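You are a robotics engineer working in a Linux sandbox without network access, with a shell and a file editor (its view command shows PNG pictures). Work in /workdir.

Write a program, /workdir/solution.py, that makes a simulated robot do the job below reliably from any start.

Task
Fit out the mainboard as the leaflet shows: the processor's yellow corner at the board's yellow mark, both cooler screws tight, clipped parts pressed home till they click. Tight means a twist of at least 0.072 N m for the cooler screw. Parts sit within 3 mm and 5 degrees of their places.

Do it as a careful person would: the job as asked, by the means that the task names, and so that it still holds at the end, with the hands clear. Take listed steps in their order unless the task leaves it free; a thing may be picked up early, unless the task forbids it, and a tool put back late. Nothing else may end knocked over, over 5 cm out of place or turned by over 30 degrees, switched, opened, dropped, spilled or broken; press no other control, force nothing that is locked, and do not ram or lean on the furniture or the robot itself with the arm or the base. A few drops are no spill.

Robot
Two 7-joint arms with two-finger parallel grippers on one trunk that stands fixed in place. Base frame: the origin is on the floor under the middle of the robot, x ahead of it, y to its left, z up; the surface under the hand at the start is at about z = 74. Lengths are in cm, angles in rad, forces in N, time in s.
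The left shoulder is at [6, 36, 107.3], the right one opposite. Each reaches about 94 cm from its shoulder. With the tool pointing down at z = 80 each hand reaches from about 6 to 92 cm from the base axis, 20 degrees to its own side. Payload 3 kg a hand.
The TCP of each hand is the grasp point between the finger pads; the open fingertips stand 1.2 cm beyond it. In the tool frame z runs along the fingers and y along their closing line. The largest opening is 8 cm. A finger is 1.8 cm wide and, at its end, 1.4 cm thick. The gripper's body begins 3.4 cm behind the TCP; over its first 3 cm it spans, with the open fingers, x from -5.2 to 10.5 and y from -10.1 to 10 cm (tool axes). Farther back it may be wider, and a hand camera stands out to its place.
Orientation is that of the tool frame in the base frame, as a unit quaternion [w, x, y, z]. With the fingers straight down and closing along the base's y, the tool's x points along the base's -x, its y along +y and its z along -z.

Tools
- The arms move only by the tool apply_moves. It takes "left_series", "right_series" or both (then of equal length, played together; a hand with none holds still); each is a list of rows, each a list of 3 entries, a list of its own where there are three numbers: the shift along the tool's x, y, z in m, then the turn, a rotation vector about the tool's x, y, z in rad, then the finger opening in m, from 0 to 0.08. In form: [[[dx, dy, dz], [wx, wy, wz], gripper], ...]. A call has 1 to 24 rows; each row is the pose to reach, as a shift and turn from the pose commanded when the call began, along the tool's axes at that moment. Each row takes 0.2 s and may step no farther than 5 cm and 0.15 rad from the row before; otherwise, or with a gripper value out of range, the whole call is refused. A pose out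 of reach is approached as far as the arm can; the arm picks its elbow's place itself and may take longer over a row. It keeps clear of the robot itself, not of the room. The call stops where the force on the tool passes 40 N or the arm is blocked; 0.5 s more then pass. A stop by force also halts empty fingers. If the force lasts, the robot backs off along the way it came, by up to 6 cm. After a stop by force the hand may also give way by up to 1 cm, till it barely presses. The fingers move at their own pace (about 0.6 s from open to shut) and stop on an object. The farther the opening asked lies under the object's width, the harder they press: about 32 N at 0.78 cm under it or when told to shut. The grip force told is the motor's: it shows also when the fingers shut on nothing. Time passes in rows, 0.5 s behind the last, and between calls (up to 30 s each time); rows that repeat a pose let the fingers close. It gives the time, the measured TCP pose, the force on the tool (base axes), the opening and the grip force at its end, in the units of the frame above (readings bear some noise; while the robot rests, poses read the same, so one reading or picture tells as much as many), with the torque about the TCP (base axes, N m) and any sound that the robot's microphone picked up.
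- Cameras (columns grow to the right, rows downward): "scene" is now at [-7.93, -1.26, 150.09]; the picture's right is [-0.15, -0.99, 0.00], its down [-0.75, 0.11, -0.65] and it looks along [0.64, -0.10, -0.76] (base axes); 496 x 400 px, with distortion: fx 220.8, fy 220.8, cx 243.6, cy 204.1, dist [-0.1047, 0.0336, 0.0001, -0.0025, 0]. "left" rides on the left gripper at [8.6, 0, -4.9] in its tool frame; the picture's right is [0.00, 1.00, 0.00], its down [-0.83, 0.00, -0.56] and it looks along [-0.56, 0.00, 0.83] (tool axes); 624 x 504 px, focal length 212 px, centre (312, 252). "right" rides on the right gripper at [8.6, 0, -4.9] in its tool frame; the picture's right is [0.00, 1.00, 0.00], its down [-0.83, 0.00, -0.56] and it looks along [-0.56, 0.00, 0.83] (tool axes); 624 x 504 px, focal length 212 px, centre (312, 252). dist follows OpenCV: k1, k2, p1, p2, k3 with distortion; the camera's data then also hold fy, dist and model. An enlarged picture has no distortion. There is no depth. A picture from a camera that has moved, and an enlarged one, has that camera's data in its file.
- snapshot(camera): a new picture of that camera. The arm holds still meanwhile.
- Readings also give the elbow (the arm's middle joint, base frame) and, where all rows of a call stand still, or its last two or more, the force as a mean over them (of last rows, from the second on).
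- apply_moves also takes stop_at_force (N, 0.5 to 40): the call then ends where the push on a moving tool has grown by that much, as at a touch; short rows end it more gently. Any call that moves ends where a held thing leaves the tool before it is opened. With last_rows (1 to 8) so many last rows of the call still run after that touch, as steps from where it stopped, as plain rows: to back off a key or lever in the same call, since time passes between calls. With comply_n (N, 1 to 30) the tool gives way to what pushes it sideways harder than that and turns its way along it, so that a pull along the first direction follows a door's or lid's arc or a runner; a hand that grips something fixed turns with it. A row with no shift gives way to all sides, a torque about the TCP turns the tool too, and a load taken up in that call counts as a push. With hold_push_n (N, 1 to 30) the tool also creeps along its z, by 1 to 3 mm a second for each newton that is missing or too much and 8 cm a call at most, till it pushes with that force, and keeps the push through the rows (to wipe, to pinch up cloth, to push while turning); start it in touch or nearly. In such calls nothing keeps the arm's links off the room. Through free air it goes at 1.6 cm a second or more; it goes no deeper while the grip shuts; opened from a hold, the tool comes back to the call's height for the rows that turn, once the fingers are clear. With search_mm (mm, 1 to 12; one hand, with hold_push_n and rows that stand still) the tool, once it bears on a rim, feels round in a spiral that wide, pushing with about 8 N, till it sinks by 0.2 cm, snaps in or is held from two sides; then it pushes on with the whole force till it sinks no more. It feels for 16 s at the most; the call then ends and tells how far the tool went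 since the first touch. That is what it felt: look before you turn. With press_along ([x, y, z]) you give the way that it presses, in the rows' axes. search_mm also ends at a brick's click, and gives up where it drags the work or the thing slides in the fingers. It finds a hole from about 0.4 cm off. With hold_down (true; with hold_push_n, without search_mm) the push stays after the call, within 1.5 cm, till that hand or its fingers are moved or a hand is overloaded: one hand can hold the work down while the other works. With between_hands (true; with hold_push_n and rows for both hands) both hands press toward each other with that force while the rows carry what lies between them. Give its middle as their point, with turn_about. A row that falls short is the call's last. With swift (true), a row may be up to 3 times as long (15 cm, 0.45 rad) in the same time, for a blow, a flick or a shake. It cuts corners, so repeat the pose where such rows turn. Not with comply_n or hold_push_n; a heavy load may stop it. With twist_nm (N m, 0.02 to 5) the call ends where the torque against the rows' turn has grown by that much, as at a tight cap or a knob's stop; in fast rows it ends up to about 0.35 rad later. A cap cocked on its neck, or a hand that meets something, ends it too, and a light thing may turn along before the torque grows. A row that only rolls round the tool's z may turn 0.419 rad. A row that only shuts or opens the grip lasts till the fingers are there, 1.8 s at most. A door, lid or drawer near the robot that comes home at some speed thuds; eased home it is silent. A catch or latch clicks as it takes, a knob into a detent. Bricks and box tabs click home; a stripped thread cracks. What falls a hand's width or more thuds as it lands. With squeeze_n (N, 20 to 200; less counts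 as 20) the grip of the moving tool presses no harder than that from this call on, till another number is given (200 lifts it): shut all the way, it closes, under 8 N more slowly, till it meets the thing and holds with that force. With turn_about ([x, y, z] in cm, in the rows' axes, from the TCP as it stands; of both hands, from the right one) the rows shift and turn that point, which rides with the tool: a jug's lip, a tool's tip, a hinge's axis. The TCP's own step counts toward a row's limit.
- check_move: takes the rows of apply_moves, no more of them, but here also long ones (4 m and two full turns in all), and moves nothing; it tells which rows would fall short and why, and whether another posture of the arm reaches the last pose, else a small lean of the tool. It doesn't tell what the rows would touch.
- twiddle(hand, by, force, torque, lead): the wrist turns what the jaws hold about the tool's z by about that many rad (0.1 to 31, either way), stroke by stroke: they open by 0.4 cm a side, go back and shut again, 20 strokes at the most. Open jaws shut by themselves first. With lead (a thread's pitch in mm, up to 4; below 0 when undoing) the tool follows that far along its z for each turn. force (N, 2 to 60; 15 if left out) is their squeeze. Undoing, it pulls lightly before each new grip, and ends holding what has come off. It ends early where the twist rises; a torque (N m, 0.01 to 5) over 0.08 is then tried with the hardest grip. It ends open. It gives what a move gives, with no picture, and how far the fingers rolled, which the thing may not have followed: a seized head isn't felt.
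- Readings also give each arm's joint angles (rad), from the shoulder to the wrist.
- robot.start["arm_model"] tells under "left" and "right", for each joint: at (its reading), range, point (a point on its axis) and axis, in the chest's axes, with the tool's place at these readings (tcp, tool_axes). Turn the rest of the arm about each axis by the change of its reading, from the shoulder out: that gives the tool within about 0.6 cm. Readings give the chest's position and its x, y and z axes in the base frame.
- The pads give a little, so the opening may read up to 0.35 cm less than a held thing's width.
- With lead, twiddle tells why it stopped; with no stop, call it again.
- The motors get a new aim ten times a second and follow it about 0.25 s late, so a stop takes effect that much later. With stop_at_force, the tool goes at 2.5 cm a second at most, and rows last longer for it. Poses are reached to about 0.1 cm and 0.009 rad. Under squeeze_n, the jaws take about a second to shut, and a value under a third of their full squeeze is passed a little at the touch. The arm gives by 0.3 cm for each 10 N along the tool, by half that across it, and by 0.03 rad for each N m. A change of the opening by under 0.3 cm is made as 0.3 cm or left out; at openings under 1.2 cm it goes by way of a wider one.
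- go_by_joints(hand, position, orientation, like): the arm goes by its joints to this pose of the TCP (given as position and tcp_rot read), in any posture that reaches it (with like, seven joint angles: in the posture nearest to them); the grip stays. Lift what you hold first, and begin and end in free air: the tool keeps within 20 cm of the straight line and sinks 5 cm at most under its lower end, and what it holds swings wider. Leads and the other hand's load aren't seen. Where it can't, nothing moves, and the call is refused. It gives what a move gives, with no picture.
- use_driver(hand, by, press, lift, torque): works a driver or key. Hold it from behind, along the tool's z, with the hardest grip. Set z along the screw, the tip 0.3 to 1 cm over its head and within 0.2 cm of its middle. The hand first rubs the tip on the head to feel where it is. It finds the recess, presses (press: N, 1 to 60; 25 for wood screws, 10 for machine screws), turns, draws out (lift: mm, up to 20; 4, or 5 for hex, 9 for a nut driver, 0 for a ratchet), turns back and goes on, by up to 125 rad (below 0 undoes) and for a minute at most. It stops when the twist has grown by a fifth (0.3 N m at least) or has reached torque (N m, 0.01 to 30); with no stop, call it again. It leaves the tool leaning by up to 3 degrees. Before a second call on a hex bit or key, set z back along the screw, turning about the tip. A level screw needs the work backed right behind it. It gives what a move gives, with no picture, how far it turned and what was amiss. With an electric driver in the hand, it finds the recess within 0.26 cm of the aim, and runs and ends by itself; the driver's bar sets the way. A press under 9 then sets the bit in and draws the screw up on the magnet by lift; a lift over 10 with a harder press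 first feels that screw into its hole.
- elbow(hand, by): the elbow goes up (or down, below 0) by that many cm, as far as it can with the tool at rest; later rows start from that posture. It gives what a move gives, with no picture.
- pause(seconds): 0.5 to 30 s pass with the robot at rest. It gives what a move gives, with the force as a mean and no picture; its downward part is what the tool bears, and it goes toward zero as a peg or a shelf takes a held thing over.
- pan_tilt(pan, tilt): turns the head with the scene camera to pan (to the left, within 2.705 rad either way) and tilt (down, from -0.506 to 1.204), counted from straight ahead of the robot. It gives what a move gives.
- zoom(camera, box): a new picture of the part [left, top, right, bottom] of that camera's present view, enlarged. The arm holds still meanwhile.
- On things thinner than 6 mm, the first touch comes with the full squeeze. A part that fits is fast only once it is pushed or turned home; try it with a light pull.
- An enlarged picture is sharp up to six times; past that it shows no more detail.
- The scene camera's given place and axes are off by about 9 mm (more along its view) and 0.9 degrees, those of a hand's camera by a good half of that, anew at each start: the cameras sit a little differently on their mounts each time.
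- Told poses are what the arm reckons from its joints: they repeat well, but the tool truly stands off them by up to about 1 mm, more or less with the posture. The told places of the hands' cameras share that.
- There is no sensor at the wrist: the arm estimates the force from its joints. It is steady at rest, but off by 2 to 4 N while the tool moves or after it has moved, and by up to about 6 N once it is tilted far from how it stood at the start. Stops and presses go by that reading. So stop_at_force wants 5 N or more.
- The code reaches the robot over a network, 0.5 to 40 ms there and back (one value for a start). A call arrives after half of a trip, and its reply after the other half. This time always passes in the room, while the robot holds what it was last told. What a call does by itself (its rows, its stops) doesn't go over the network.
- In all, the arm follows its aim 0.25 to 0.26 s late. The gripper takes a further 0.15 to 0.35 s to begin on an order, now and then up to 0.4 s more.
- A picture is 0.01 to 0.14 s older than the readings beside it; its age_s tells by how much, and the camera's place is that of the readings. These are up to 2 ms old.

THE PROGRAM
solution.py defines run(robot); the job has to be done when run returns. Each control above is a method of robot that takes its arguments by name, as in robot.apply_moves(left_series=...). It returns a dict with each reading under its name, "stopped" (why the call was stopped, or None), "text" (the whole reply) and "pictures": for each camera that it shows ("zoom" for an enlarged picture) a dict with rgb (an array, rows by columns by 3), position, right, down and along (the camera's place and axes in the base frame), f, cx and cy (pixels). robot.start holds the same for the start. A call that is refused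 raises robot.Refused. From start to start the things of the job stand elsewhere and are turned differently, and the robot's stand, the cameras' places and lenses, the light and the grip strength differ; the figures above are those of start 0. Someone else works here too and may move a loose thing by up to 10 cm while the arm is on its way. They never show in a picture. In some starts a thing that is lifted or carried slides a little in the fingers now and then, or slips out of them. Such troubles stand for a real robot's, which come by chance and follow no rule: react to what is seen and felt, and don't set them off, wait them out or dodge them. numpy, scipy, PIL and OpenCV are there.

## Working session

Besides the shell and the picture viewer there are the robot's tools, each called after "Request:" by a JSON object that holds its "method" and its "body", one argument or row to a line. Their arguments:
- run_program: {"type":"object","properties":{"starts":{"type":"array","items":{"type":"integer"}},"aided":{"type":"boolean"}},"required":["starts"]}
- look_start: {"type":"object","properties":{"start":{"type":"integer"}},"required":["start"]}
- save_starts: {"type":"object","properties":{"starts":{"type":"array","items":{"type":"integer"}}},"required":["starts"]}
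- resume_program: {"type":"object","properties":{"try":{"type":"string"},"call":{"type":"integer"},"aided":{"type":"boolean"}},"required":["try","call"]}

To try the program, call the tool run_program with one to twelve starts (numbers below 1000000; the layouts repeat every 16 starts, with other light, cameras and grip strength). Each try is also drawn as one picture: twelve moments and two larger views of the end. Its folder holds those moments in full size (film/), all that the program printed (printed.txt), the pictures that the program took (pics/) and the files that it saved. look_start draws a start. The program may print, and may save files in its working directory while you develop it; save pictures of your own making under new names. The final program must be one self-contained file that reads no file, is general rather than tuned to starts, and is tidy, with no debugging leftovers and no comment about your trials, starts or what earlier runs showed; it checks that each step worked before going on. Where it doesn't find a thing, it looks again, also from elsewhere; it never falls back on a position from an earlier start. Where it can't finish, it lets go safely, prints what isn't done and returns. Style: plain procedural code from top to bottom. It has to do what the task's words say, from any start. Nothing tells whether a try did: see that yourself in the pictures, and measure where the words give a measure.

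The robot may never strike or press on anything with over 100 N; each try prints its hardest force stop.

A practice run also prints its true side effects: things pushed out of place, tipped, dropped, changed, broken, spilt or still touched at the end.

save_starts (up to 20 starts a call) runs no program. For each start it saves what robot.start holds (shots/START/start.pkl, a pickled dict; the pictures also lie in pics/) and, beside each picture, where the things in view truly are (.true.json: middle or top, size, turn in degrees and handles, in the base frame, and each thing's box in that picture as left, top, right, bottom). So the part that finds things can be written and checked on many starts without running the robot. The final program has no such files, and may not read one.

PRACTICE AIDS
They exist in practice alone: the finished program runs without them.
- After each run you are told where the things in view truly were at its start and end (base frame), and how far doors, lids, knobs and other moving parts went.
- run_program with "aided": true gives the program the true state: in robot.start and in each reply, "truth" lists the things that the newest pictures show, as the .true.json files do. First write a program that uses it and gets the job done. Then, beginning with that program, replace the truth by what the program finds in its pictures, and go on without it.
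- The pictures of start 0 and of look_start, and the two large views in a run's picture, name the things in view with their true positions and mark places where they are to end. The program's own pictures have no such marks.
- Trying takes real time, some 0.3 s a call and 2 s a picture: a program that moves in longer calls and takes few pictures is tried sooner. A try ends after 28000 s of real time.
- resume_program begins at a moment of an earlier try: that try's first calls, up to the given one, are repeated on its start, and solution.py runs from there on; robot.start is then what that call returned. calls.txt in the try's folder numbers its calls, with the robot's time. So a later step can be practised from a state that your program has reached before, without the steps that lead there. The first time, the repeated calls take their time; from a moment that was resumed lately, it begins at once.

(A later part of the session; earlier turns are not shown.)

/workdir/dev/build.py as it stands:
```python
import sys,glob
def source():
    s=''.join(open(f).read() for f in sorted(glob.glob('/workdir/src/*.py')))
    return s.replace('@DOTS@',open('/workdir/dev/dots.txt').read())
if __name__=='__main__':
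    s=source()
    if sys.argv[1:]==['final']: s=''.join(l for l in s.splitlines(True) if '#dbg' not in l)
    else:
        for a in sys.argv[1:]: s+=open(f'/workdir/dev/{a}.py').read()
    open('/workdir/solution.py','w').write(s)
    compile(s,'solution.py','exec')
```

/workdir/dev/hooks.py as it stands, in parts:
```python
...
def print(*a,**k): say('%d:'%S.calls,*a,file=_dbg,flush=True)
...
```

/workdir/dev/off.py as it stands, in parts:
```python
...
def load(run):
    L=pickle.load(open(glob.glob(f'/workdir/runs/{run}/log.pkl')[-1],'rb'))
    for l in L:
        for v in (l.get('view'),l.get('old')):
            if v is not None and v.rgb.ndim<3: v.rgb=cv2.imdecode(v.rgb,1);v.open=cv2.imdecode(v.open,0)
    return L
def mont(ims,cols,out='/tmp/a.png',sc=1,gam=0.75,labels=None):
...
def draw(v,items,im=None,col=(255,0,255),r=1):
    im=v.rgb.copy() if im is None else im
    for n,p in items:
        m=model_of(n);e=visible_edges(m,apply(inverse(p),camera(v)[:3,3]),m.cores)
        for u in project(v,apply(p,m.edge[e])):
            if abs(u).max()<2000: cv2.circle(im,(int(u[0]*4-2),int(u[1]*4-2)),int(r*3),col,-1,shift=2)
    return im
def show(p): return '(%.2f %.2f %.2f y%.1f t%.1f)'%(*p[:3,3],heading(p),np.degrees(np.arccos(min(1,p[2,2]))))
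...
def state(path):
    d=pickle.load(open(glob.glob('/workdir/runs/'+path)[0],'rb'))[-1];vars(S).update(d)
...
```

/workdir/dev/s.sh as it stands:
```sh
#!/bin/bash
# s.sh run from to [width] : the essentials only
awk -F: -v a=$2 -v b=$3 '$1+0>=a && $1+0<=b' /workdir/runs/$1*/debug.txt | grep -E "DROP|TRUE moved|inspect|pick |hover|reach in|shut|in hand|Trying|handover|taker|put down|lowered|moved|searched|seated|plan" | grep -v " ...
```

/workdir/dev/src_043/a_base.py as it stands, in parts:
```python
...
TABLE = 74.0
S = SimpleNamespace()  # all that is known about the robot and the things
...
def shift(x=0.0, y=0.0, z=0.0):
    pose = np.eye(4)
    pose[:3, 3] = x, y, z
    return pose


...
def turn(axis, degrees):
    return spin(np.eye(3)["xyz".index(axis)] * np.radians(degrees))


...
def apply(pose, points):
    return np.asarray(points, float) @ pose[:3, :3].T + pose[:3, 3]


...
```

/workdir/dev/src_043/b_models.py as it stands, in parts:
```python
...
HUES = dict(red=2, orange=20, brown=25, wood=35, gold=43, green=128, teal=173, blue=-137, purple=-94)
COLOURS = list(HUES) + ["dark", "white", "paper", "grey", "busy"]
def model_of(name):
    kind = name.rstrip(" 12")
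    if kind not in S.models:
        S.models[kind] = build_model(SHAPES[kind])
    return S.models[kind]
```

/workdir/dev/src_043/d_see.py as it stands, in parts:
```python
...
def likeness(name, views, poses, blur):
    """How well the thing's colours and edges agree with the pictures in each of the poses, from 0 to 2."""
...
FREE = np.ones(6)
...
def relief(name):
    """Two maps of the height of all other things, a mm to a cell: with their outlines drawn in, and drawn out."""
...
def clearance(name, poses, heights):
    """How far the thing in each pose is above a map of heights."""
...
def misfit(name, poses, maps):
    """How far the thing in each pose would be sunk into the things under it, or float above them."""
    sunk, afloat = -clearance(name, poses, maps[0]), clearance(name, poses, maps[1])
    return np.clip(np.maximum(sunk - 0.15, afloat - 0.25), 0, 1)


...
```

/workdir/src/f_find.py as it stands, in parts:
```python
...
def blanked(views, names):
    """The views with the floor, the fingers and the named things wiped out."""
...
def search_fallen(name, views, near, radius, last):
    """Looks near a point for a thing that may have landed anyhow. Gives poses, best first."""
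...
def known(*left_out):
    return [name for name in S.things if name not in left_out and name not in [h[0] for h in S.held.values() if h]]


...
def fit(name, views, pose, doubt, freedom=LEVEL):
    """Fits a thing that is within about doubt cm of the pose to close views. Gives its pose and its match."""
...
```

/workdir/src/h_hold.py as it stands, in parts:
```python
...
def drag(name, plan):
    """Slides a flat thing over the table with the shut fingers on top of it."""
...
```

View /tmp/a.png

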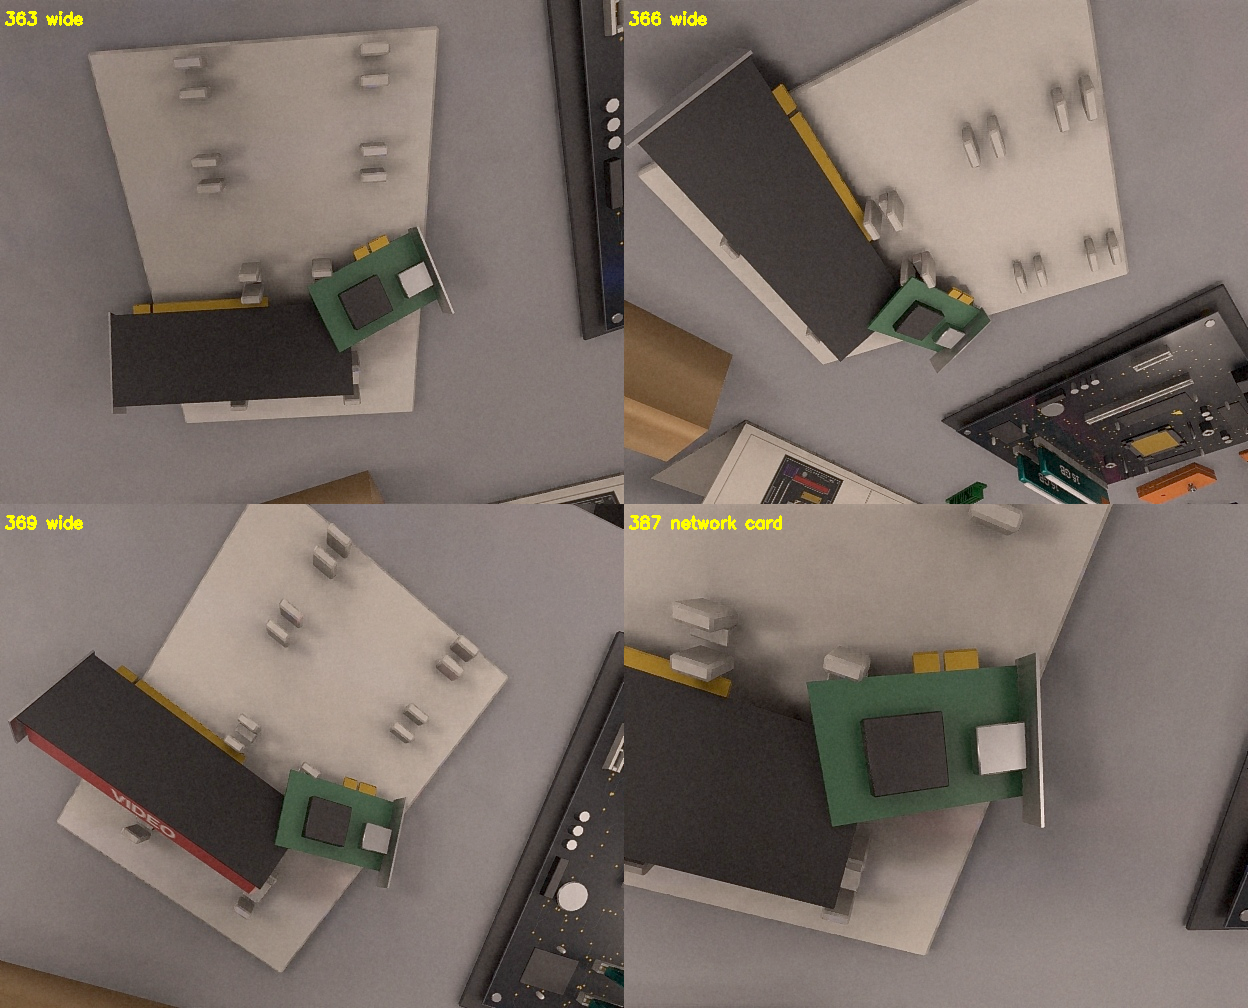

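```bash
cd /workdir; cat dev/off.py; sed -n '/^def likeness/,/^def find_edges/p' src/d_see.py; sed -n '/^def colour_maps/,/^def cells/p' src/d_see.py
```

```text
import sys,pickle,glob,time
sys.path.insert(0,'/workdir/dev')
from build import source
exec(compile(source(),'SRC','exec'))
np.set_printoptions(precision=3,suppress=True,linewidth=170)
def load(run):
    L=pickle.load(open(glob.glob(f'/workdir/runs/{run}/log.pkl')[-1],'rb'))
    for l in L:
        for v in (l.get('view'),l.get('old')):
            if v is not None and v.rgb.ndim<3: v.rgb=cv2.imdecode(v.rgb,1);v.open=cv2.imdecode(v.open,0)
    return L
def mont(ims,cols,out='/tmp/a.png',sc=1,gam=0.75,labels=None):
    h=max(i.shape[0] for i in ims);w=max(i.shape[1] for i in ims)
    rows=(len(ims)+cols-1)//cols
    M=np.zeros((rows*h,cols*w,3),np.uint8)
    for i,im in enumerate(ims):
        im=(255*(np.clip(im,0,255)/255.)**gam).astype(np.uint8).copy()
        if im.ndim==2: im=np.dstack([im]*3)
        if labels: cv2.putText(im,str(labels[i]),(4,24),0,0.55/sc,(255,255,0),2)
        M[(i//cols)*h:(i//cols)*h+im.shape[0],(i%cols)*w:(i%cols)*w+im.shape[1]]=im
    if sc!=1: M=cv2.resize(M,None,fx=sc,fy=sc,interpolation=cv2.INTER_AREA)
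    cv2.imwrite(out,M[...,::-1])
def oldview(l):
    T=l.get('tool')
    if T is None: T=shift(*l['pose'][0]);T[:3,:3]=l['pose'][1]
    q=Rotation.from_matrix(T[:3,:3]).as_quat();h=l['hand']
    S.reading={h+'_tcp_rot':[q[3],*q[:3]],h+'_position':T[:3,3],h+'_grip_width':l.get('g',8)}
    v=as_view(h,l['cam']);v.tag=l['tag'];v.truth=l.get('truth');return v
def fresh():
    CAM=shift(8.6,0,-4.9);CAM[:3,:3]=np.array([[0,1,0],[-0.8264,0,-0.563],[-0.563,0,0.8264]]).T;S.mount={h:CAM.copy() for h in HANDS};S.balance={h:np.ones(3,np.float32) for h in HANDS};S.random=np.random.default_rng(0)
S.models={};fresh()
def draw(v,items,im=None,col=(255,0,255),r=1):
    im=v.rgb.copy() if im is None else im
    for n,p in items:
        m=model_of(n);e=visible_edges(m,apply(inverse(p),camera(v)[:3,3]),m.cores)
        for u in project(v,apply(p,m.edge[e])):
            if abs(u).max()<2000: cv2.circle(im,(int(u[0]*4-2),int(u[1]*4-2)),int(r*3),col,-1,shift=2)
    return im
def show(p): return '(%.2f %.2f %.2f y%.1f t%.1f)'%(*p[:3,3],heading(p),np.degrees(np.arccos(min(1,p[2,2]))))
def six(p): return '[%.2f %.2f %.2f | %.1f %.1f %.1f]'%(*p[:3,3],*np.degrees(rotation_vector(p)))
def state(path):
    d=pickle.load(open(glob.glob('/workdir/runs/'+path)[0],'rb'))[-1];vars(S).update(d)
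def ray(v,uv):
    c=camera(v);return c[:3,3],unit(c[:3,:3]@np.append((np.array(uv)-v.centre)/v.f,1))
def tri(*obs):
    A=0;b=0
    for v,uv in obs:
        o,d=ray(v,uv);M=np.eye(3)-np.outer(d,d);A=A+M;b=b+M@o
    p=np.linalg.solve(A,b);return p,[np.linalg.norm(np.cross(p-ray(v,uv)[0],ray(v,uv)[1])).round(3) for v,uv in obs]
def fake(widths={}):
    S.reading={}
    for h in HANDS:
        T=S.aim[h];q=Rotation.from_matrix(T[:3,:3]).as_quat()
        S.reading.update({h+'_tcp_rot':[q[3],*q[:3]],h+'_position':T[:3,3],h+'_grip_width':widths.get(h,S.opening[h]),h+'_joint angles':postures(h,[T])[0][0]})
def why(hand,start,goal,others,n=12):
    own=carried(hand);ends=gaps([start,goal],own,others);print('ends',ends,'rooms',postures(hand,[start,goal])[1],'j7',postures(hand,[start,goal])[0][:,6])
    for k,way in enumerate(plain_ways(hand,start,goal)):
        fine=np.array([p for a,b in zip([start]+way,way) for p in line(a,b,1.5,4)])
        lee=[e+0.3*np.linalg.norm(fine[:,:2,3]-p[:2,3],axis=1)-0.15 for e,p in zip(ends,(start,goal))]
        g=gaps(fine,own,others)-np.minimum(np.min(lee,0),1.5);a,room=postures(hand,[start]+way)
        if k%3==0 and k<3*n: print(k,len(way),'top %.0f gap %.2f at %d/%d room %.2f at %d dj %.1f arm %.1f'%(fine[:,2,3].max(),g.min(),g.argmin(),len(g),room[2:].min(),room[2:].argmin(),np.abs(np.diff(a[:,6])).max(),arm_gaps(hand,a).min()))
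def likeness(name, views, poses, blur):
    """How well the thing's colours and edges agree with the pictures in each of the poses, from 0 to 2."""
    if len(poses) > 8000:
        return np.concatenate([likeness(name, views, half, blur) for half in np.array_split(poses, 2)])
    model = model_of(name)
    sums = np.zeros((len(poses), 4))
    for view in views:
        local = inverse(camera(view)) @ poses
        middles = local[:, :3, :3] @ model.middle + local[:, :3, 3]
        reach = model.radius * view.f / np.maximum(middles[:, 2:], 3)
        shown = in_picture(view, pixels(view, middles), -0.5 * reach) & (middles[:, 2] > 3)
        if not shown.any():
            continue
        level = int(np.clip(np.round(np.log2(blur * view.f / np.median(middles[shown, 2]))), 0, 5))
        sights = (np.einsum("ni,nij->nj", -middles, local[:, :3, :3]) @ SIGHTS.T).argmax(1)
        for sight in np.unique(sights[shown]):
            these = np.flatnonzero(shown & (sights == sight))
            axes, origin = local[these, :3, :3].transpose(0, 2, 1), local[these, None, :3, 3]
            edges, faces = (points[:70 if len(poses) > 3000 else None] for points in model.sketch[sight])
            spots = pixels(view, model.face[faces] @ axes + origin)
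            seen = in_picture(view, spots)
            sums[these, 0] += (look_up(view, level, spots, model.colour[faces]) * seen).sum(1) / max(len(faces), 1)
            sums[these, 1] += seen.sum(1) / max(len(faces), 1)
            points = model.edge[edges] @ axes + origin
            spots = pixels(view, points)
            u, v = np.moveaxis(pixels(view, points + 0.01 * model.tangent[edges] @ axes) - spots, -1, 0)
            seen = in_picture(view, spots)
            agree = (v * v - u * u) * look_up(view, level, spots, -2) - 2 * u * v * look_up(view, level, spots, -1)
            sums[these, 2] += (agree / (u * u + v * v + 1e-9) * seen).mean(1)
            sums[these, 3] += seen.mean(1)
    return sums[:, 0] / np.maximum(sums[:, 1], 0.8) + sums[:, 2] / np.maximum(sums[:, 3], 0.8)


LEVEL = np.array([1, 1, 0, 0, 0, 1])  # the freedom of a thing that rests on the table
FREE = np.ones(6)


def jiggled(name, poses, count, blur, freedom):
    """For each pose, itself and others near it."""
    model = model_of(name)
    steps = S.random.normal(size=(len(poses), count, 6)) * freedom * np.repeat([blur, 1.3 * blur / model.radius], 3)
    steps[:, 0] = 0
    turns = Rotation.from_rotvec(steps[..., 3:].reshape(-1, 3)).as_matrix()
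    result = np.repeat(poses[:, None], count, 1)
    middles = result[..., :3, :3] @ model.middle + result[..., :3, 3] + steps[..., :3]
    result[..., :3, :3] = turns.reshape(len(poses), count, 3, 3) @ result[..., :3, :3]
    result[..., :3, 3] = middles - result[..., :3, :3] @ model.middle
    return result


def relief(name):
    """Two maps of the height of all other things, a mm to a cell: with their outlines drawn in, and drawn out."""
    corners = [apply(pose, CORNERS * half) for pose, half in zip(*obstacles(name))]
    maps = np.full((2, 1200, 1600), TABLE, np.float32)
    for heights, rank in zip(maps, (4, 7)):
        for top, k in sorted((np.sort(points[:, 2])[rank], k) for k, points in enumerate(corners)):
            if TABLE < top < TABLE + 8:
                cv2.fillConvexPoly(heights, cv2.convexHull(np.int32(corners[k][:, 1::-1] * 10 + [800, 0])), top)
    return cv2.erode(cv2.dilate(maps[0], np.ones((3, 3))), np.ones((7, 7))), cv2.dilate(maps[1], np.ones((3, 3)))


def clearance(name, poses, heights):
    """How far the thing in each pose is above a map of heights."""
    if len(poses) > 8000:
        return np.concatenate([clearance(name, half, heights) for half in np.array_split(poses, 2)])
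    edge = model_of(name).edge
    points = edge[::len(edge) // 120] @ poses[:, :3, :3].transpose(0, 2, 1) + poses[:, None, :3, 3]
    return (points[..., 2] - heights[cells(heights, points[..., 1::-1] * 10 + [800, 0])]).min(1)


def misfit(name, poses, maps):
    """How far the thing in each pose would be sunk into the things under it, or float above them."""
    sunk, afloat = -clearance(name, poses, maps[0]), clearance(name, poses, maps[1])
    return np.clip(np.maximum(sunk - 0.15, afloat - 0.25), 0, 1)


def best_distinct(name, poses, scores, count, gap):
    """The indices of the best poses that differ from each other."""
    model = model_of(name)
    marks = (model.middle + np.diag(model.half)) @ poses[:, :3, :3].transpose(0, 2, 1) + poses[:, None, :3, 3]
    left, chosen = np.argsort(-scores)[:2000], []
    while len(left) and len(chosen) < count:
        chosen.append(left[0])
        left = left[np.linalg.norm(marks[left] - marks[left[0]], axis=2).max(1) > gap]
    return chosen


def climb(name, views, poses, blurs, freedom=LEVEL, count=24, maps=None):
    """Improves the best of the guessed poses at ever finer blur; gives poses and scores, best first.

    With maps of the relief, the thing has to rest on that.
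    """
    def rated(poses, blur):
        return likeness(name, views, poses, blur) - (misfit(name, poses, maps) if maps else 0)

    scores = rated(poses, blurs[0])
    for blur in blurs:
        poses = poses[best_distinct(name, poses, scores, count, 2.5 * blur)]
        for scale in (1, 0.7, 0.5, 0.35):
            near = jiggled(name, poses, 6 + 6 * int(np.count_nonzero(freedom)), blur * scale, freedom)
            scores = rated(near.reshape(-1, 4, 4), blur).reshape(near.shape[:2])
            poses, scores = near[np.arange(len(near)), scores.argmax(1)], scores.max(1)
        count = max(4, count // 2)
    order = best_distinct(name, poses, scores, count, 2.5 * blurs[-1])
    return poses[order], scores[order]


def swung(postures, yaws):
    """For each of the yaws, one of the postures, taken at random and turned about the vertical."""
    turns = np.tile(np.eye(4), (len(yaws), 1, 1))
    turns[:, :3, :3] = Rotation.from_euler("z", yaws[:, None]).as_matrix()
    return turns @ np.array(postures)[S.random.integers(len(postures), size=len(yaws))]


def guesses(name, views, postures, count, near, radius):
    """Random poses near a point that put a coloured point of the thing on a pixel of that colour."""
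    model = model_of(name)
    poses = []
    for colour in np.unique(model.colour):
        spots = []
        for view in views:
            weights = colour_maps(view)[1][..., colour] * view.open[::2, ::2]
            rows_, columns = np.nonzero(weights > 0.4)
            spots.append(np.column_stack([columns, rows_]) * 2.0 + 0.5)
        spots = [s[np.hypot(*(on_level(view, s, TABLE + 1)[:, :2] - near[:2]).T) < radius]
                 for view, s in zip(views, spots)]
        share = count / len(np.unique(model.colour)) / max(1, sum(map(len, spots)))
        for view, found in zip(views, spots):
            number = int(share * len(found))
            if number:
                turned = swung(postures, S.random.uniform(0, 2 * np.pi, number))
                points = S.random.choice(model.face[model.colour == colour], number)
                points = np.einsum("nij,nj->ni", turned[:, :3, :3], points) + turned[:, :3, 3]
                turned[:, :2, 3] += (on_level(view, S.random.choice(found, number), points[:, 2]) - points)[:, :2]
                poses.append(turned)
    return np.concatenate(poses) if poses else np.zeros((0, 4, 4))


def find_edges(image, spots, normals, reach):
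def colour_maps(view):
    """A pyramid of maps: how much each pixel looks like each of the COLOURS, and its edge's direction."""
    if not view.maps:
        image = cv2.GaussianBlur(view.rgb.astype(np.float32), (0, 0), 0.8) * S.balance[view.hand]
        red, green, blue = cv2.split(image)
        a, b, value = red - (green + blue) / 2, (green - blue) * 0.866, image.max(2)
        saturation, hue = np.hypot(a, b) / (value + 10), np.degrees(np.arctan2(b, a))
        plain = 1 - step_up(saturation, 0.2, 0.12)
        value = value / np.percentile(value[plain >= np.percentile(plain, 70)], 65)
        across, down = cv2.Sobel(image, -1, 1, 0) / 8, cv2.Sobel(image, -1, 0, 1) / 8
        slope = np.sqrt((across ** 2 + down ** 2).mean(2)) + 1e-3
        weight = slope / (slope ** 2 + 9) / np.sqrt(slope ** 2 + 9)
        maps = [(1 - step_up(np.abs((hue - h + 180) % 360 - 180), 9 if abs(h) < 50 else 20, 8))
                * step_up(saturation, 0.22, 0.14) for h in HUES.values()]
        for name in ("orange", "gold"):
            maps[COLOURS.index(name)] *= step_up(saturation, 0.45, 0.15)
        for name in ("brown", "wood"):
            maps[COLOURS.index(name)] *= 1 - step_up(saturation, 0.55, 0.15)
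        maps += [plain * (1 - step_up(value, 0.68, 0.3)), plain * step_up(value, 1.17, 0.25),
                 plain * step_up(value, 1.12, 0.25), 0.5 * plain,
                 plain * step_up(cv2.GaussianBlur(slope, (0, 0), 2), 2.5, 3),
                 weight * (across ** 2 - down ** 2).mean(2), weight * 2 * (across * down).mean(2)]
        level = np.dstack(maps).astype(np.float32)
        for k in range(6):
            scaled = level.copy()
            scaled[..., -2:] /= np.linalg.norm(level[..., -2:], axis=2, keepdims=True) + 0.7 / 1.6 ** k
            view.maps.append(scaled.astype(np.float16))
            level = cv2.pyrDown(level)
    return view.maps


def cells(image, spots):
```

```bash
cd /workdir; cat > dev/t23.py <<'E'
exec(open('/workdir/dev/off.py').read())
state('045_start277/state_trouble_359.pkl');L=load('045_start277')
views=[l['view'] for l in L if 363<=l['call']<=369]
name='network card';last=S.lost[name];print(show(last),{k:show(v) for k,v in S.things.items() if k in('video card','holder')})
near=np.append(apply(last,model_of(name).middle)[:2],TABLE+1)
print(near,set(model_of(name).colour),COLOURS,[(o,set(model_of(o).colour)) for o in known('board')])
r=10+model_of(name).radius
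V=blanked(views,[])
P=search_fallen(name,V,near,r,last)
print([show(p) for p in P[:6]],likeness(name,V,P[:6],0.04*model_of(name).radius))
# truth guess
best=[]
for yaw in (-86,94):
  for t in (75,-75,105,-105):
    p=turn('z',yaw)@turn('x',t);p=shift(*(np.array([60.1,-32.9,77.1])-apply(p,model_of(name).middle)))@p
    f,m=fit(name,V,p,0.6,FREE);print(yaw,t,show(f),m,likeness(name,V,f[None],0.2),misfit(name,f[None],relief(name)),[clearance(name,f[None],x) for x in relief(name)]);best.append((m,f))
f=max(best,key=lambda x:x[0])[1]
colours = set(model_of(name).colour) & set(range(len(HUES)))
W=blanked(V, [other for other in known("board") if colours & set(model_of(other).colour)])
mont([draw(v,[(name,f),('video card',S.things['video card'])],im=v.rgb*(0.5+0.5*v.open[...,None])) for v in W],3,sc=.7)
E
python3 dev/t23.py
```

```text
(57.67 -35.25 81.14 y-93.7 t0.3) {'holder': '(57.60 -38.23 74.00 y-104.5 t0.0)', 'video card': '(57.60 -43.78 75.86 y74.5 t50.0)'}
[ 57.012 -36.114  75.   ] {np.int64(9), np.int64(4), np.int64(5)} ['red', 'orange', 'brown', 'wood', 'gold', 'green', 'teal', 'blue', 'purple', 'dark', 'white', 'paper', 'grey', 'busy'] [('stand', {np.int64(3), np.int64(7)}), ('driver', {np.int64(0), np.int64(9), np.int64(1)}), ('holder', {np.int64(10)}), ('leaflet', {np.int64(11)}), ('video card', {np.int64(0), np.int64(9), np.int64(4)}), ('block', {np.int64(1)}), ('rest', {np.int64(1)}), ('frame', {np.int64(0)}), ('low sink', {np.int64(5)}), ('tall sink', {np.int64(7)}), ('drive sink', {np.int64(4)}), ('chipset sink', {np.int64(8)}), ('fan', {np.int64(10), np.int64(2)}), ('cooler', {np.int64(12), np.int64(13)}), ('processor', {np.int64(5)}), ('screw 1', {np.int64(13)}), ('screw 2', {np.int64(13)}), ('memory 1', {np.int64(1), np.int64(4), np.int64(6)}), ('memory 2',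 {np.int64(1), np.int64(4), np.int64(6)})]
['(58.30 -36.73 75.62 y52.8 t28.6)', '(59.18 -37.83 77.24 y64.7 t54.6)', '(57.11 -32.87 76.44 y-89.2 t78.2)', '(58.67 -31.18 74.98 y-31.0 t21.8)'] [0.754 0.727 0.876 0.719]
-86 75 (62.65 -31.81 77.02 y-85.3 t104.9) 0.5958816109147749 [0.771] [1.] [array([-2.36]), array([-3.418])]
-86 -75 (57.36 -32.74 75.50 y-85.2 t76.4) 0.8300721730089556 [1.193] [1.] [array([-2.301]), array([-2.573])]
-86 105 (62.72 -31.88 76.81 y-85.8 t103.4) 0.635495733854645 [0.776] [1.] [array([-2.329]), array([-3.441])]
-86 -105 (57.36 -32.74 75.49 y-85.3 t76.2) 0.8358025815825294 [1.193] [1.] [array([-2.303]), array([-2.576])]
94 75 (57.48 -34.55 76.12 y93.6 t75.8) 0.6809084732554374 [0.791] [1.] [array([-3.521]), array([-3.644])]
94 -75 (62.83 -33.68 75.95 y94.1 t76.5) 0.45516858529803617 [0.575] [1.] [array([-3.9]), array([-4.023])]
94 105 (57.48 -34.55 76.14 y93.6 t76.1) 0.6871904898759493 [0.793] [1.] [array([-3.513]), array([-3.636])]
94 -105 (63.19 -33.65 77.28 y94.6 t105.5) 0.420735375942872 [0.505] [1.] [array([-3.56]), array([-3.683])]
```

View /tmp/a.png

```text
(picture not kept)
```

```bash
cd /workdir; cp -r src dev/src_045; cat dev/ed.py
cat src/a_base.py src/c2_clear.py src/e_look.py src/j_screws.py
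```

```text
def sub(p,*pairs):
    p='/workdir/src/'+p+'.py';s=open(p).read()
    for a,b in zip(pairs[::2],pairs[1::2]):
        assert s.count(a)==1,(p,a,s.count(a))
        s=s.replace(a,b)
    open(p,'w').write(s)
def between(p,a,b,new):
    p='/workdir/src/'+p+'.py';s=open(p).read();i=s.index(a);j=s.index(b,i) if b else len(s)
    open(p,'w').write(s[:i]+new+s[j:])
"""Fits out the mainboard: processor, frame, heat sinks, cooler, screws, fan, memory and cards.

Lengths are in cm and poses are 4 x 4 matrices in the base frame. Every thing has a model made of
coloured boxes, which is matched to the hand cameras' pictures and is used to keep the hands clear.
"""
from itertools import chain
from types import SimpleNamespace

import cv2
import numpy as np
from scipy.optimize import least_squares
from scipy.spatial import cKDTree
from scipy.spatial.transform import Rotation

HANDS = ("left", "right")
TABLE = 74.0
S = SimpleNamespace()  # all that is known about the robot and the things


class Trouble(Exception):
    """A step did not work."""


class NoWay(Trouble):
    """A hand cannot get somewhere."""


# ---------------------------------------------------------------- poses

def shift(x=0.0, y=0.0, z=0.0):
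    pose = np.eye(4)
    pose[:3, 3] = x, y, z
    return pose


def spin(vector):
    pose = np.eye(4)
    pose[:3, :3] = cv2.Rodrigues(np.array(vector, float))[0]
    return pose


def turn(axis, degrees):
    return spin(np.eye(3)["xyz".index(axis)] * np.radians(degrees))


def flat(x, y, z, yaw):
    return shift(x, y, z) @ turn("z", yaw)


def nudge(six):
    """The pose of a shift and a rotation vector."""
    return shift(*six[:3]) @ spin(six[3:6])


def inverse(pose):
    return np.linalg.inv(pose)


def apply(pose, points):
    return np.asarray(points, float) @ pose[:3, :3].T + pose[:3, 3]


def rotation_vector(pose):
    return Rotation.from_matrix(pose[..., :3, :3]).as_rotvec()


def six_of(pose):
    """The pose's shift and rotation vector."""
    return np.append(pose[:3, 3], rotation_vector(pose))


def apart(a, b):
    """The distance and the angle in degrees between two poses."""
    step = inverse(a) @ b
    return np.linalg.norm(step[:3, 3]), np.degrees(np.linalg.norm(rotation_vector(step)))


def heading(pose):
    return np.degrees(np.arctan2(pose[1, 0], pose[0, 0]))


def unit(vectors):
    return vectors / (np.linalg.norm(vectors, axis=-1, keepdims=True) + 1e-12)


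def raised(pose, height):
    return shift(z=height) @ pose


DOWN = turn("y", 180)  # fingers down, camera on the robot's side
CORNERS = np.array([(x, y, z) for x in (-1, 1) for y in (-1, 1) for z in (-1, 1)])


# ---------------------------------------------------------------- keeping clear

def hand_boxes(opening):
    """The fingers, the gripper and its camera in the tool's frame, as poses and half sizes."""
    parts = []
    for side in (-1, 1):
        for half, thick, z in ((0.9, 1.45, (-0.6, 1.2)), (1.05, 2.0, (-1.4, -0.6)), (1.05, 2.7, (-3.4, -1.4))):
            parts += at(box(None, half, thick / 2, z), 0, side * (opening + thick) / 2)
    parts += (box(None, 3.15, 10.15, (-10.5, -3.4)) + box(None, (-5.3, -3), 1.8, (-10, -4.2))
              + box(None, (6.5, 10.6), 1.6, (-9, -3.4)) + box(None, (3, 6.5), 1.8, (-10.5, -6))
              + box(None, 5, 5, (-21, -10.5)))
    return np.array([shift(*part[1]) for part in parts]), np.array([part[2] for part in parts])


def boxes_of(name):
    return placed(model_of(name).boxes, S.things[name])


def obstacles(*left_out):
    held = [load[0] for load in S.held.values() if load]
    return joined(placed(hand_boxes(8), shift(z=-100)),
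                  *[boxes_of(name) for name in S.things if name not in left_out and name not in held])


def gaps(poses, own, others, floor=TABLE):
    """For each pose, the least gap of the boxes that it carries to the others and the table, up to 3 cm."""
    if len(poses) > 500:
        return np.concatenate([gaps(half, own, others, floor) for half in np.array_split(poses, 2)])
    moved = np.asarray(poses)[:, None] @ own[0]
    reach = (np.abs(moved[..., :3, :3]) @ own[1][..., None])[..., 0]
    least = np.minimum((moved[..., 2, 3] - reach[..., 2]).min(1) - floor, 3)
    other_reach = (np.abs(others[0][:, :3, :3]) @ others[1][..., None])[..., 0]
    near = np.ones(moved.shape[:2] + (len(other_reach),), bool)
    for k in range(3):
        near &= np.abs(moved[..., k, 3, None] - others[0][:, k, 3]) < reach[..., k, None] + other_reach[:, k] + 3
    pairs = np.argwhere(near)
    for first in range(0, len(pairs), 20000):
        pose, mine, other = pairs[first:first + 20000].T
        a, b = moved[pose, mine, :3, :3].transpose(0, 2, 1), others[0][other, :3, :3].transpose(0, 2, 1)
        axes = unit(np.concatenate([a, b, np.cross(a[:, :, None], b[:, None]).reshape(-1, 9, 3)], 1))
        apart_ = np.abs(axes @ (moved[pose, mine, :3, 3] - others[0][other, :3, 3])[..., None])
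        apart_ -= np.abs(axes @ a.transpose(0, 2, 1)) @ own[1][mine, :, None]
        apart_ -= np.abs(axes @ b.transpose(0, 2, 1)) @ others[1][other, :, None]
        apart_[np.linalg.norm(axes, axis=2) < 0.5] = -np.inf
        np.minimum.at(least, pose, apart_.max((1, 2)))
    return least


def arm_gaps(hand, angles):
    """The least gap of the wrist and the forearm to the things."""
    points = forward(hand, angles)[1]
    cube = (np.eye(4)[None], np.full((1, 3), 6.5))
    places = [shift(*(p[5] + share * (p[3] - p[5]))) for p in points for share in (0, 0.3, 0.6)]
    return gaps(places, cube, obstacles()).reshape(-1, 3).min(1)


def carried(hand):
    """The boxes of the hand and of what it holds, in the tool's frame."""
    boxes = hand_boxes(S.opening[hand] if not S.held[hand] else width(hand))
    if S.held[hand]:
        model, grip = model_of(S.held[hand][0]), S.held[hand][1]
        outline = model.boxes if len(model.boxes[0]) < 8 else (shift(*model.middle)[None], model.half[None])
        boxes = joined(boxes, placed(outline, grip))
    return boxes

# ---------------------------------------------------------------- looking

def photograph(hand, target, half):
    """An enlarged picture that shows half cm all round the target."""
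    rest()
    plain = S.plain[hand]
    size = np.array(plain.rgb.shape[1::-1])
    local = apply(inverse(tool(hand) @ S.mount[hand]), target)
    span = size * np.clip(half * plain.f * np.linalg.norm(local) / max(local[2], 1) ** 2 / size[1], 1 / 14, 0.499)
    middle = np.clip(pixels(plain, local), span, size - span)
    reply = call("zoom", camera=hand, box=np.round(np.append(middle - span, middle + span)).astype(int).tolist())
    return as_view(hand, reply["pictures"]["zoom"])


def view_pose(hand, target, distance, yaw, lean, ahead):
    """The tool's pose whose camera sees the target from this distance, ahead degrees off the tool's z."""
    rotation = turn("z", yaw) @ turn("y", -lean) @ DOWN
    eye = target - distance * apply(rotation @ turn("y", -ahead), [0, 0, 1])
    return shift(*(eye - apply(rotation, S.mount[hand][:3, 3]))) @ rotation


def view_poses(hand, target, distance, around, lean, name):
    """Poses in reach that see the target, turned by about around degrees from the usual one; the best first.

    If a thing is named, those are preferred from which no other thing hides it.
    """
    options = [(abs(more) / 40 + abs(leaning - lean) / 20 + abs(ahead - 18) / 18 + 4 * (farther - 1),
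                view_pose(hand, target, distance * farther, outward(hand, target) + around + more, leaning, ahead))
               for more in (0, -25, 25, -50, 50, -80, 80) for leaning in {lean, -20, 0, 15, 30}
               for ahead in (4, 18, 32) for farther in (1, 1.3, 1.7)]
    costs, poses = map(np.array, zip(*options))
    if name:
        points = target + CORNERS * [0.3, 0.3, 0.1] + [0, 0, 0.2]
        eyes = np.repeat((poses @ S.mount[hand])[:, :3, 3], 8, 0)
        costs += 5 * covered(np.tile(points, (len(poses), 1)), eyes, obstacles(name)).reshape(-1, 8).mean(1)
    poses = poses[np.argsort(costs, kind="stable")]
    angles, room = postures(hand, poses)
    return poses[(room > 0.15) & (gaps(poses, carried(hand), obstacles()) > 2) & (arm_gaps(hand, angles) > 1)]


def look_at(target, distance, half, around=0, lean=0, hands=HANDS, name=None):
    """Looks at the target with the nearest hand that is free and gets there."""
    for hand in sorted(hands, key=lambda hand: np.linalg.norm(shoulder(hand) - target)):
        for pose in [] if S.held[hand] else view_poses(hand, target, distance, around * side_of(hand), lean, name)[:4]:
            try:
                travel(hand, pose)
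                return photograph(hand, target, half)
            except NoWay:
                continue
    raise NoWay("no camera can be brought near")


def start_up(robot):
    S.robot, S.reading, S.models, S.things = robot, robot.start, {}, {}
    S.sounds, S.seats, S.lost, S.tight, S.tried, S.doubt = "", {}, {}, [], {}, False
    S.random, S.in_stand, S.before, S.rejected = np.random.default_rng(0), IN_STAND, [], []
    S.arms, S.chest = robot.start["arm_model"], shift(*robot.start["chest position"])
    S.chest[:3, :3] = np.transpose(robot.start["chest axes"])
    S.opening, S.held = dict.fromkeys(HANDS, 8.0), dict.fromkeys(HANDS)
    S.aim, S.resting, S.mount = {hand: tool(hand) for hand in HANDS}, True, {}
    S.balance = {hand: np.ones(3, np.float32) for hand in HANDS}
    S.plain = {hand: as_view(hand, robot.start["pictures"][hand]) for hand in HANDS}
    for hand in HANDS:
        picture = robot.start["pictures"][hand]
        told = shift(*picture["position"])
        told[:3, :3] = Rotation.from_matrix(np.transpose([picture[k] for k in ("right", "down", "along")])).as_matrix()
        S.mount[hand] = inverse(tool(hand)) @ told


# ---------------------------------------------------------------- the screws

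def sight_tip(hand):
    """Measures where the held driver's tip is; the driver may have tipped in the fingers."""
    view = photograph(hand, apply(held_pose(hand), [0, 0, 6]), 4)
    check_holds()
    starts = [view.tool @ turn("y", pitch) @ S.held[hand][1] for pitch in (0, -1.3, 1.3, -2.6, 2.6, -4, 4)]
    spread = np.array([0.1, 0.1, 0.05, 0.01, 0.02, 0.01])
    fits = [refine("driver", [view], start, start, spread, view.tool, reach=0.3) for start in starts]
    found, match = max(fits, key=lambda found: found[1] + 0.1 * (found is fits[0]))
    keep("tip", view, pose=found, name="driver")  #dbg
    print("tip", six(inverse(held_pose(hand)) @ found), [round(f[1], 2) for f in fits])  #dbg
    if match > 0.4:
        S.held[hand] = "driver", inverse(view.tool) @ found


def draw_out(hand, weight):
    """Takes the push and the twist off the bit, which else sticks in the screw's head."""
    move(hand, raised(S.aim[hand], 0.5))
    for _ in range(3):
        tip = shift(*held_pose(hand)[:3, 3])
        move(hand, tip @ turn("z", 1.5) @ inverse(tip) @ S.aim[hand])
        move(hand, raised(S.aim[hand], 0.3))
        print("draw", brief(S.reading, {hand + "_series": 0}))  #dbg
        if S.reading[hand + "_force"][2] > weight - 4.5:
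            break
    move(hand, raised(S.aim[hand], 2), 0.5)


def tighten(hand, name):
    """Drives a screw in till it has sunk and the driver's clutch clicks."""
    heads = PARTS[name].seats @ shift(z=1.35)
    head = heads[strain_at(hand, S.things["board"] @ heads, 0).argmin()]
    bring_over(hand, head, 4)
    for aside in 0.15 * ROUND_ABOUT[:6]:
        sight_tip(hand)
        settle(hand, over_seat(hand, head @ shift(*aside), 0.5), 0.06)
        checkpoint("drive")  #dbg
        S.sounds, lowest, weight = "", np.inf, S.reading[hand + "_force"][2]
        for _ in range(6):
            push_down(hand, 12, 12)
            height = off_seat(hand, head)[2, 3]
            print("drive", six(off_seat(hand, head)), brief(S.reading, {hand + "_series": 0}))  #dbg
            if "click" in S.sounds or height > lowest - 0.03 or height < -1.3:
                break
            lowest = height
        if "click" in S.sounds and height < -0.38:
            S.tight.append(name)
        draw_out(hand, weight)
        if name in S.tight:
            return
        sight_board(hand, head[:3, 3])
    del S.seats[name]
    raise Trouble(f"the {name} does not get tight")


def return_driver(hand):
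    """Puts the driver back into its stand, turned as it stood if that can be done."""
    yaws = np.arange(-180, 180, 10)
    for attempt in range(4):
        place = driver_places(yaws)[(strain_at(hand, driver_places(yaws), 0.6) + np.abs(yaws)).argmin()]
        travel(hand, goal_for(hand, raised(place, 8)))
        view = photograph(hand, middle_of("stand"), 14)
        keep("stand", view, pose=S.things["stand"])  #dbg
        if renew("stand", [view]):
            continue
        sight_tip(hand)
        settle(hand, goal_for(hand, raised(place, 6.9)), 0.08)
        move(hand, goal_for(hand, raised(place, -0.2)), 0.5, stop_at_force=7)
        if attempt and held_pose(hand)[2, 3] > place[2, 3] + 1.5:
            push_down(hand, 9, 4, search_mm=8)
            move(hand, raised(tool(hand), place[2, 3] - 0.2 - held_pose(hand)[2, 3]), 0.5, stop_at_force=7)
        print("driver back", six(inverse(place) @ held_pose(hand)))  #dbg
        if held_pose(hand)[2, 3] < place[2, 3] + 1.5:
            release(hand, obstacles())
            return put("driver", place)
        move(hand, raised(tool(hand), 1.5), 0.7)
    raise Trouble("the driver does not go back into its stand")


def driver_stands():
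    return "driver" in S.things and S.things["driver"][2, 2] > 0.99 and S.things["driver"][2, 3] < TABLE + 2.2


def tighten_screws():
    """Fetches the electric driver, tightens both screws and puts it back, with new attempts after a mishap."""
    for _ in range(6):
        try:
            recover()
            for name in SCREWS:
                install(name)
            if len(S.tight) == 2 and driver_stands():
                return
            locate("driver")
            if driver_stands():
                S.in_stand = inverse(S.things["stand"]) @ S.things["driver"]
            plan = plan_driver()
            pick("driver", plan, rise=8)
            for name in SCREWS:
                if name not in S.tight:
                    tighten(plan.hand, name)
            return return_driver(plan.hand)
        except Trouble as trouble:
            print("Trying again:", trouble)
            trouble_seen(trouble)  #dbg
    raise Trouble("the work with the driver could not be finished")
```

```bash
cd /workdir; cat runs/04*/debug.txt | grep -o "heard: [^|]*" | sort | uniq -c | sort -rn | head -20; grep -l "heard: .*pop" runs/0*/debug.txt
```

```text
    466 heard: snap
     76 heard: click
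     15 heard: thud
      7 heard: pop
      1 heard: thud, thud, thud
      1 heard: thud, thud
runs/045_start274/debug.txt
runs/045_start275/debug.txt
runs/045_start283/debug.txt
```

```bash
cd /workdir; grep -n "heard: pop" runs/045*/debug.txt | cut -c1-150; dev/s.sh 045_start274 395 520 130; echo; dev/s.sh 045_start283 770 900 130
```

```text
runs/045_start274/debug.txt:219:436:     apply_moves r f[-4.1,-1.3,5.6] tq[-0.18,-0.25,0.06] w3.85 g39 | heard: pop
runs/045_start274/debug.txt:220:436: shut 3.85 2.1 r f[-4.1,-1.3,5.6] tq[-0.18,-0.25,0.06] w3.85 g39 | heard: pop
runs/045_start275/debug.txt:288:524:     apply_moves l f[-4.1,8.5,9.1] tq[1.09,-0.1,0.02] w3.44 g45 | heard: pop
runs/045_start275/debug.txt:289:524: shut 3.44 2.1 l f[-4.1,8.5,9.1] tq[1.09,-0.1,0.02] w3.44 g45 | heard: pop
runs/045_start283/debug.txt:431:821:     apply_moves l f[0.0,-6.9,3.1] tq[-0.43,0.0,-0.12] w3.65 g39 | heard: pop|stops so far: 1, the hardest at 40 N
runs/045_start283/debug.txt:432:821: shut 3.65 2.1 l f[0.0,-6.9,3.1] tq[-0.43,0.0,-0.12] w3.65 g39 | heard: pop|stops so far: 1, the hardest at 40 N
runs/045_start283/debug.txt:443:840:     apply_moves l f[0.3,-1.3,0.9] tq[-0.03,0.13,0.06] w4.44 g0 | heard: pop|stops so far: 1, the hardest at 40 N
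395: shut 2.11 2.1
400: in hand V [-0.03 -0.02 -0.02 | -0.2 -2.1 0.3] 0.77 2.11
405: DROP V (47.44 -7.32 81.16 y-90.1 t7.7)
408: !!: DROPPED V
414: TRUE moved V [45.5, -8.6, 78.5] -91.0 32
425: inspect V (48.03 -6.85 76.38 y-90.9 t30.8) (48.14 -6.86 76.24 y-90.6 t31.9) 0.81 [1.35]
428: inspect V (48.03 -6.85 76.38 y-90.9 t30.8) (48.10 -6.92 76.30 y-90.9 t31.7) 0.73 [1.34]
428: plan V 0.0 10 6.9
428: pick V right [0.30 -0.98 5.56 | 35.2 -41.3 -165.6] 4.45
432: hover V [-0.06 -0.01 -0.00 | -0.0 -0.0 -0.0] 0.81 3.75
435: reach in [-0.01 0.02 0.05 | -0.1 -0.2 -0.1]
436: shut 3.85 2.1
438: !!: the fingers did not get hold of the V
441: inspect V (48.09 -6.86 76.29 y-90.9 t31.7) (47.92 -6.78 76.29 y-89.5 t31.7) 0.68 [1.23]
444: inspect V (48.09 -6.86 76.29 y-90.9 t31.7) (47.91 -6.88 76.23 y-90.3 t30.5) 0.6 [1.23]
444: plan V 0.0 26 5.8
444: pick V left [0.30 -0.98 5.46 | -27.9 11.8 -2.9] 4.45
454: hover V [-0.10 -0.02 0.02 | 0.0 0.5 0.9] 0.68 3.5
457: reach in [-0.03 -0.00 0.01 | -0.0 0.0 -0.3]
458: shut 3.82 2.1
460: !!: the fingers did not get hold of the V
478: inspect V (47.86 -6.98 76.20 y-89.3 t29.1) (47.80 -7.05 76.36 y-90.0 t29.2) 0.73 [1.29]
481: inspect V (47.86 -6.98 76.20 y-89.3 t29.1) (47.91 -6.83 76.16 y-89.5 t29.6) 0.72 [1.32]
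481: plan V 0.0 440 1.6
481: pick V left [2.76 -0.93 5.85 | 0.0 -1.6 0.0] 2.81
491: hover V [-0.08 0.04 0.00 | -0.0 0.0 0.1] 0.73 2.5
494: reach in [0.05 0.03 0.02 | 0.2 -0.2 -0.1]
497: shut 2.08 2.01
500: in hand V [0.02 0.02 -0.12 | 0.1 -0.1 -0.1] 0.77 2.08
504: in hand V [-0.00 -0.00 -0.01 | 0.1 -0.1 -0.0] 0.72 2.08
507: lowered [-0.02 0.02 0.38 | 0.2 0.1 -0.2]
514: seated [0.02 -0.02 0.23 | 0.2 -0.1 -0.1]

773: TRUE moved V [68.8, 2.8, 78.8] -172.0 23
785: inspect V (70.86 1.10 76.28 y-172.0 t21.2) (70.76 0.94 76.52 y-171.9 t23.1) 0.79 [1.36]
788: inspect V (70.86 1.10 76.28 y-172.0 t21.2) (70.94 0.90 76.25 y-171.8 t23.3) 0.71 [1.23]
791: inspect V (71.14 -0.67 77.29 y-171.7 t41.0) (71.52 0.82 75.60 y-172.0 t25.2) 0.71 [1.27]
794: inspect V (71.14 -0.67 77.29 y-171.7 t41.0) (71.17 -0.55 77.31 y-171.6 t40.7) 0.51 [1.17]
797: inspect V (66.88 3.13 82.00 y8.7 t134.0) (66.98 3.06 82.03 y8.1 t153.3) 0.51 [1.08]
800: inspect V (66.88 3.13 82.00 y8.7 t134.0) (66.81 2.98 81.77 y9.1 t138.0) 0.51 [1.06]
803: inspect V (71.52 -2.45 78.93 y-170.9 t67.1) (70.39 -3.02 79.10 y-170.8 t87.0) 0.61 [1.19]
806: inspect V (71.52 -2.45 78.93 y-170.9 t67.1) (71.29 -1.89 78.64 y-171.8 t59.0) 0.46 [1.01]
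809: inspect V (70.30 0.86 75.92 y-172.0 t0.0) (70.36 3.02 75.92 y-171.8 t0.0) 0.53 [1.04]
812: inspect V (70.30 0.86 75.92 y-172.0 t0.0) (71.23 0.86 76.04 y-171.5 t23.8) 0.64 [1.15]
812: plan V 0.0 32 5.2
812: pick V left [0.30 -0.98 5.46 | -27.9 -11.8 2.9] 4.45
817: hover V [0.29 -0.19 0.11 | 0.1 -0.2 -0.5] 0.55 3.5
820: reach in [-0.03 -0.02 -0.00 | -0.0 -0.0 -0.1]
821: shut 3.65 2.1
823: !!: the fingers did not get hold of the V
827: inspect V (70.90 1.03 76.04 y-172.0 t23.8) (71.11 1.02 76.04 y-172.1 t23.8) 0.6 [1.26]
830: inspect V (70.90 1.03 76.04 y-172.0 t23.8) (70.95 0.93 76.23 y-171.9 t24.0) 0.76 [1.22]
830: plan V 0.0 32 5.4
830: pick V left [-1.30 -0.98 5.30 | -28.0 -0.0 0.0] 4.45
835: hover V [0.01 -0.01 0.01 | -0.0 0.0 -0.0] 0.8 3.25
838: reach in [-0.03 -0.03 0.04 | 0.3 -0.2 -0.3]
839: shut 3.79 2.1
841: !!: the fingers did not get hold of the V
856: inspect V (70.81 0.91 76.28 y-172.6 t24.0) (70.84 0.95 76.35 y-172.3 t23.4) 0.8 [1.36]
859: inspect V (70.81 0.91 76.28 y-172.6 t24.0) (70.83 0.83 76.24 y-172.3 t25.6) 0.63 [1.15]
862: inspect V (71.35 -0.86 77.53 y-172.0 t44.4) (71.32 0.34 76.90 y-170.5 t34.2) 0.63 [1.16]
865: inspect V (71.35 -0.86 77.53 y-172.0 t44.4) (70.71 -0.12 76.76 y-171.9 t35.5) 0.62 [1.20]
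872: inspect V (72.81 -2.90 79.14 y-161.3 t74.4) (70.85 -1.52 77.35 y-174.2 t64.3) 0.45 [1.17]
875: inspect V (72.81 -2.90 79.14 y-161.3 t74.4) (71.17 -2.17 79.21 y-172.0 t65.2) 0.44 [1.04]
882: inspect V (66.11 3.04 81.66 y9.7 t112.6) (66.67 2.92 79.60 y8.7 t107.0) 0.5 [0.99]
885: inspect V (66.11 3.04 81.66 y9.7 t112.6) (66.13 3.05 81.78 y10.8 t112.0) 0.34 [0.87]
888: inspect V (70.30 0.86 75.92 y-172.0 t0.0) (70.35 3.12 75.92 y-171.8 t0.0) 0.53 [1.00]
891: inspect V (70.30 0.86 75.92 y-172.0 t0.0) (70.85 2.30 75.32 y-171.9 t10.0) 0.52 [1.08]
891: plan V 0.0 524 1.6
891: pick V right [3.89 -0.93 5.84 | 0.0 -1.0 0.0] 2.81
900: hover V [-0.16 0.15 -0.08 | 0.0 -0.3 -0.6] 0.74 2.5
```

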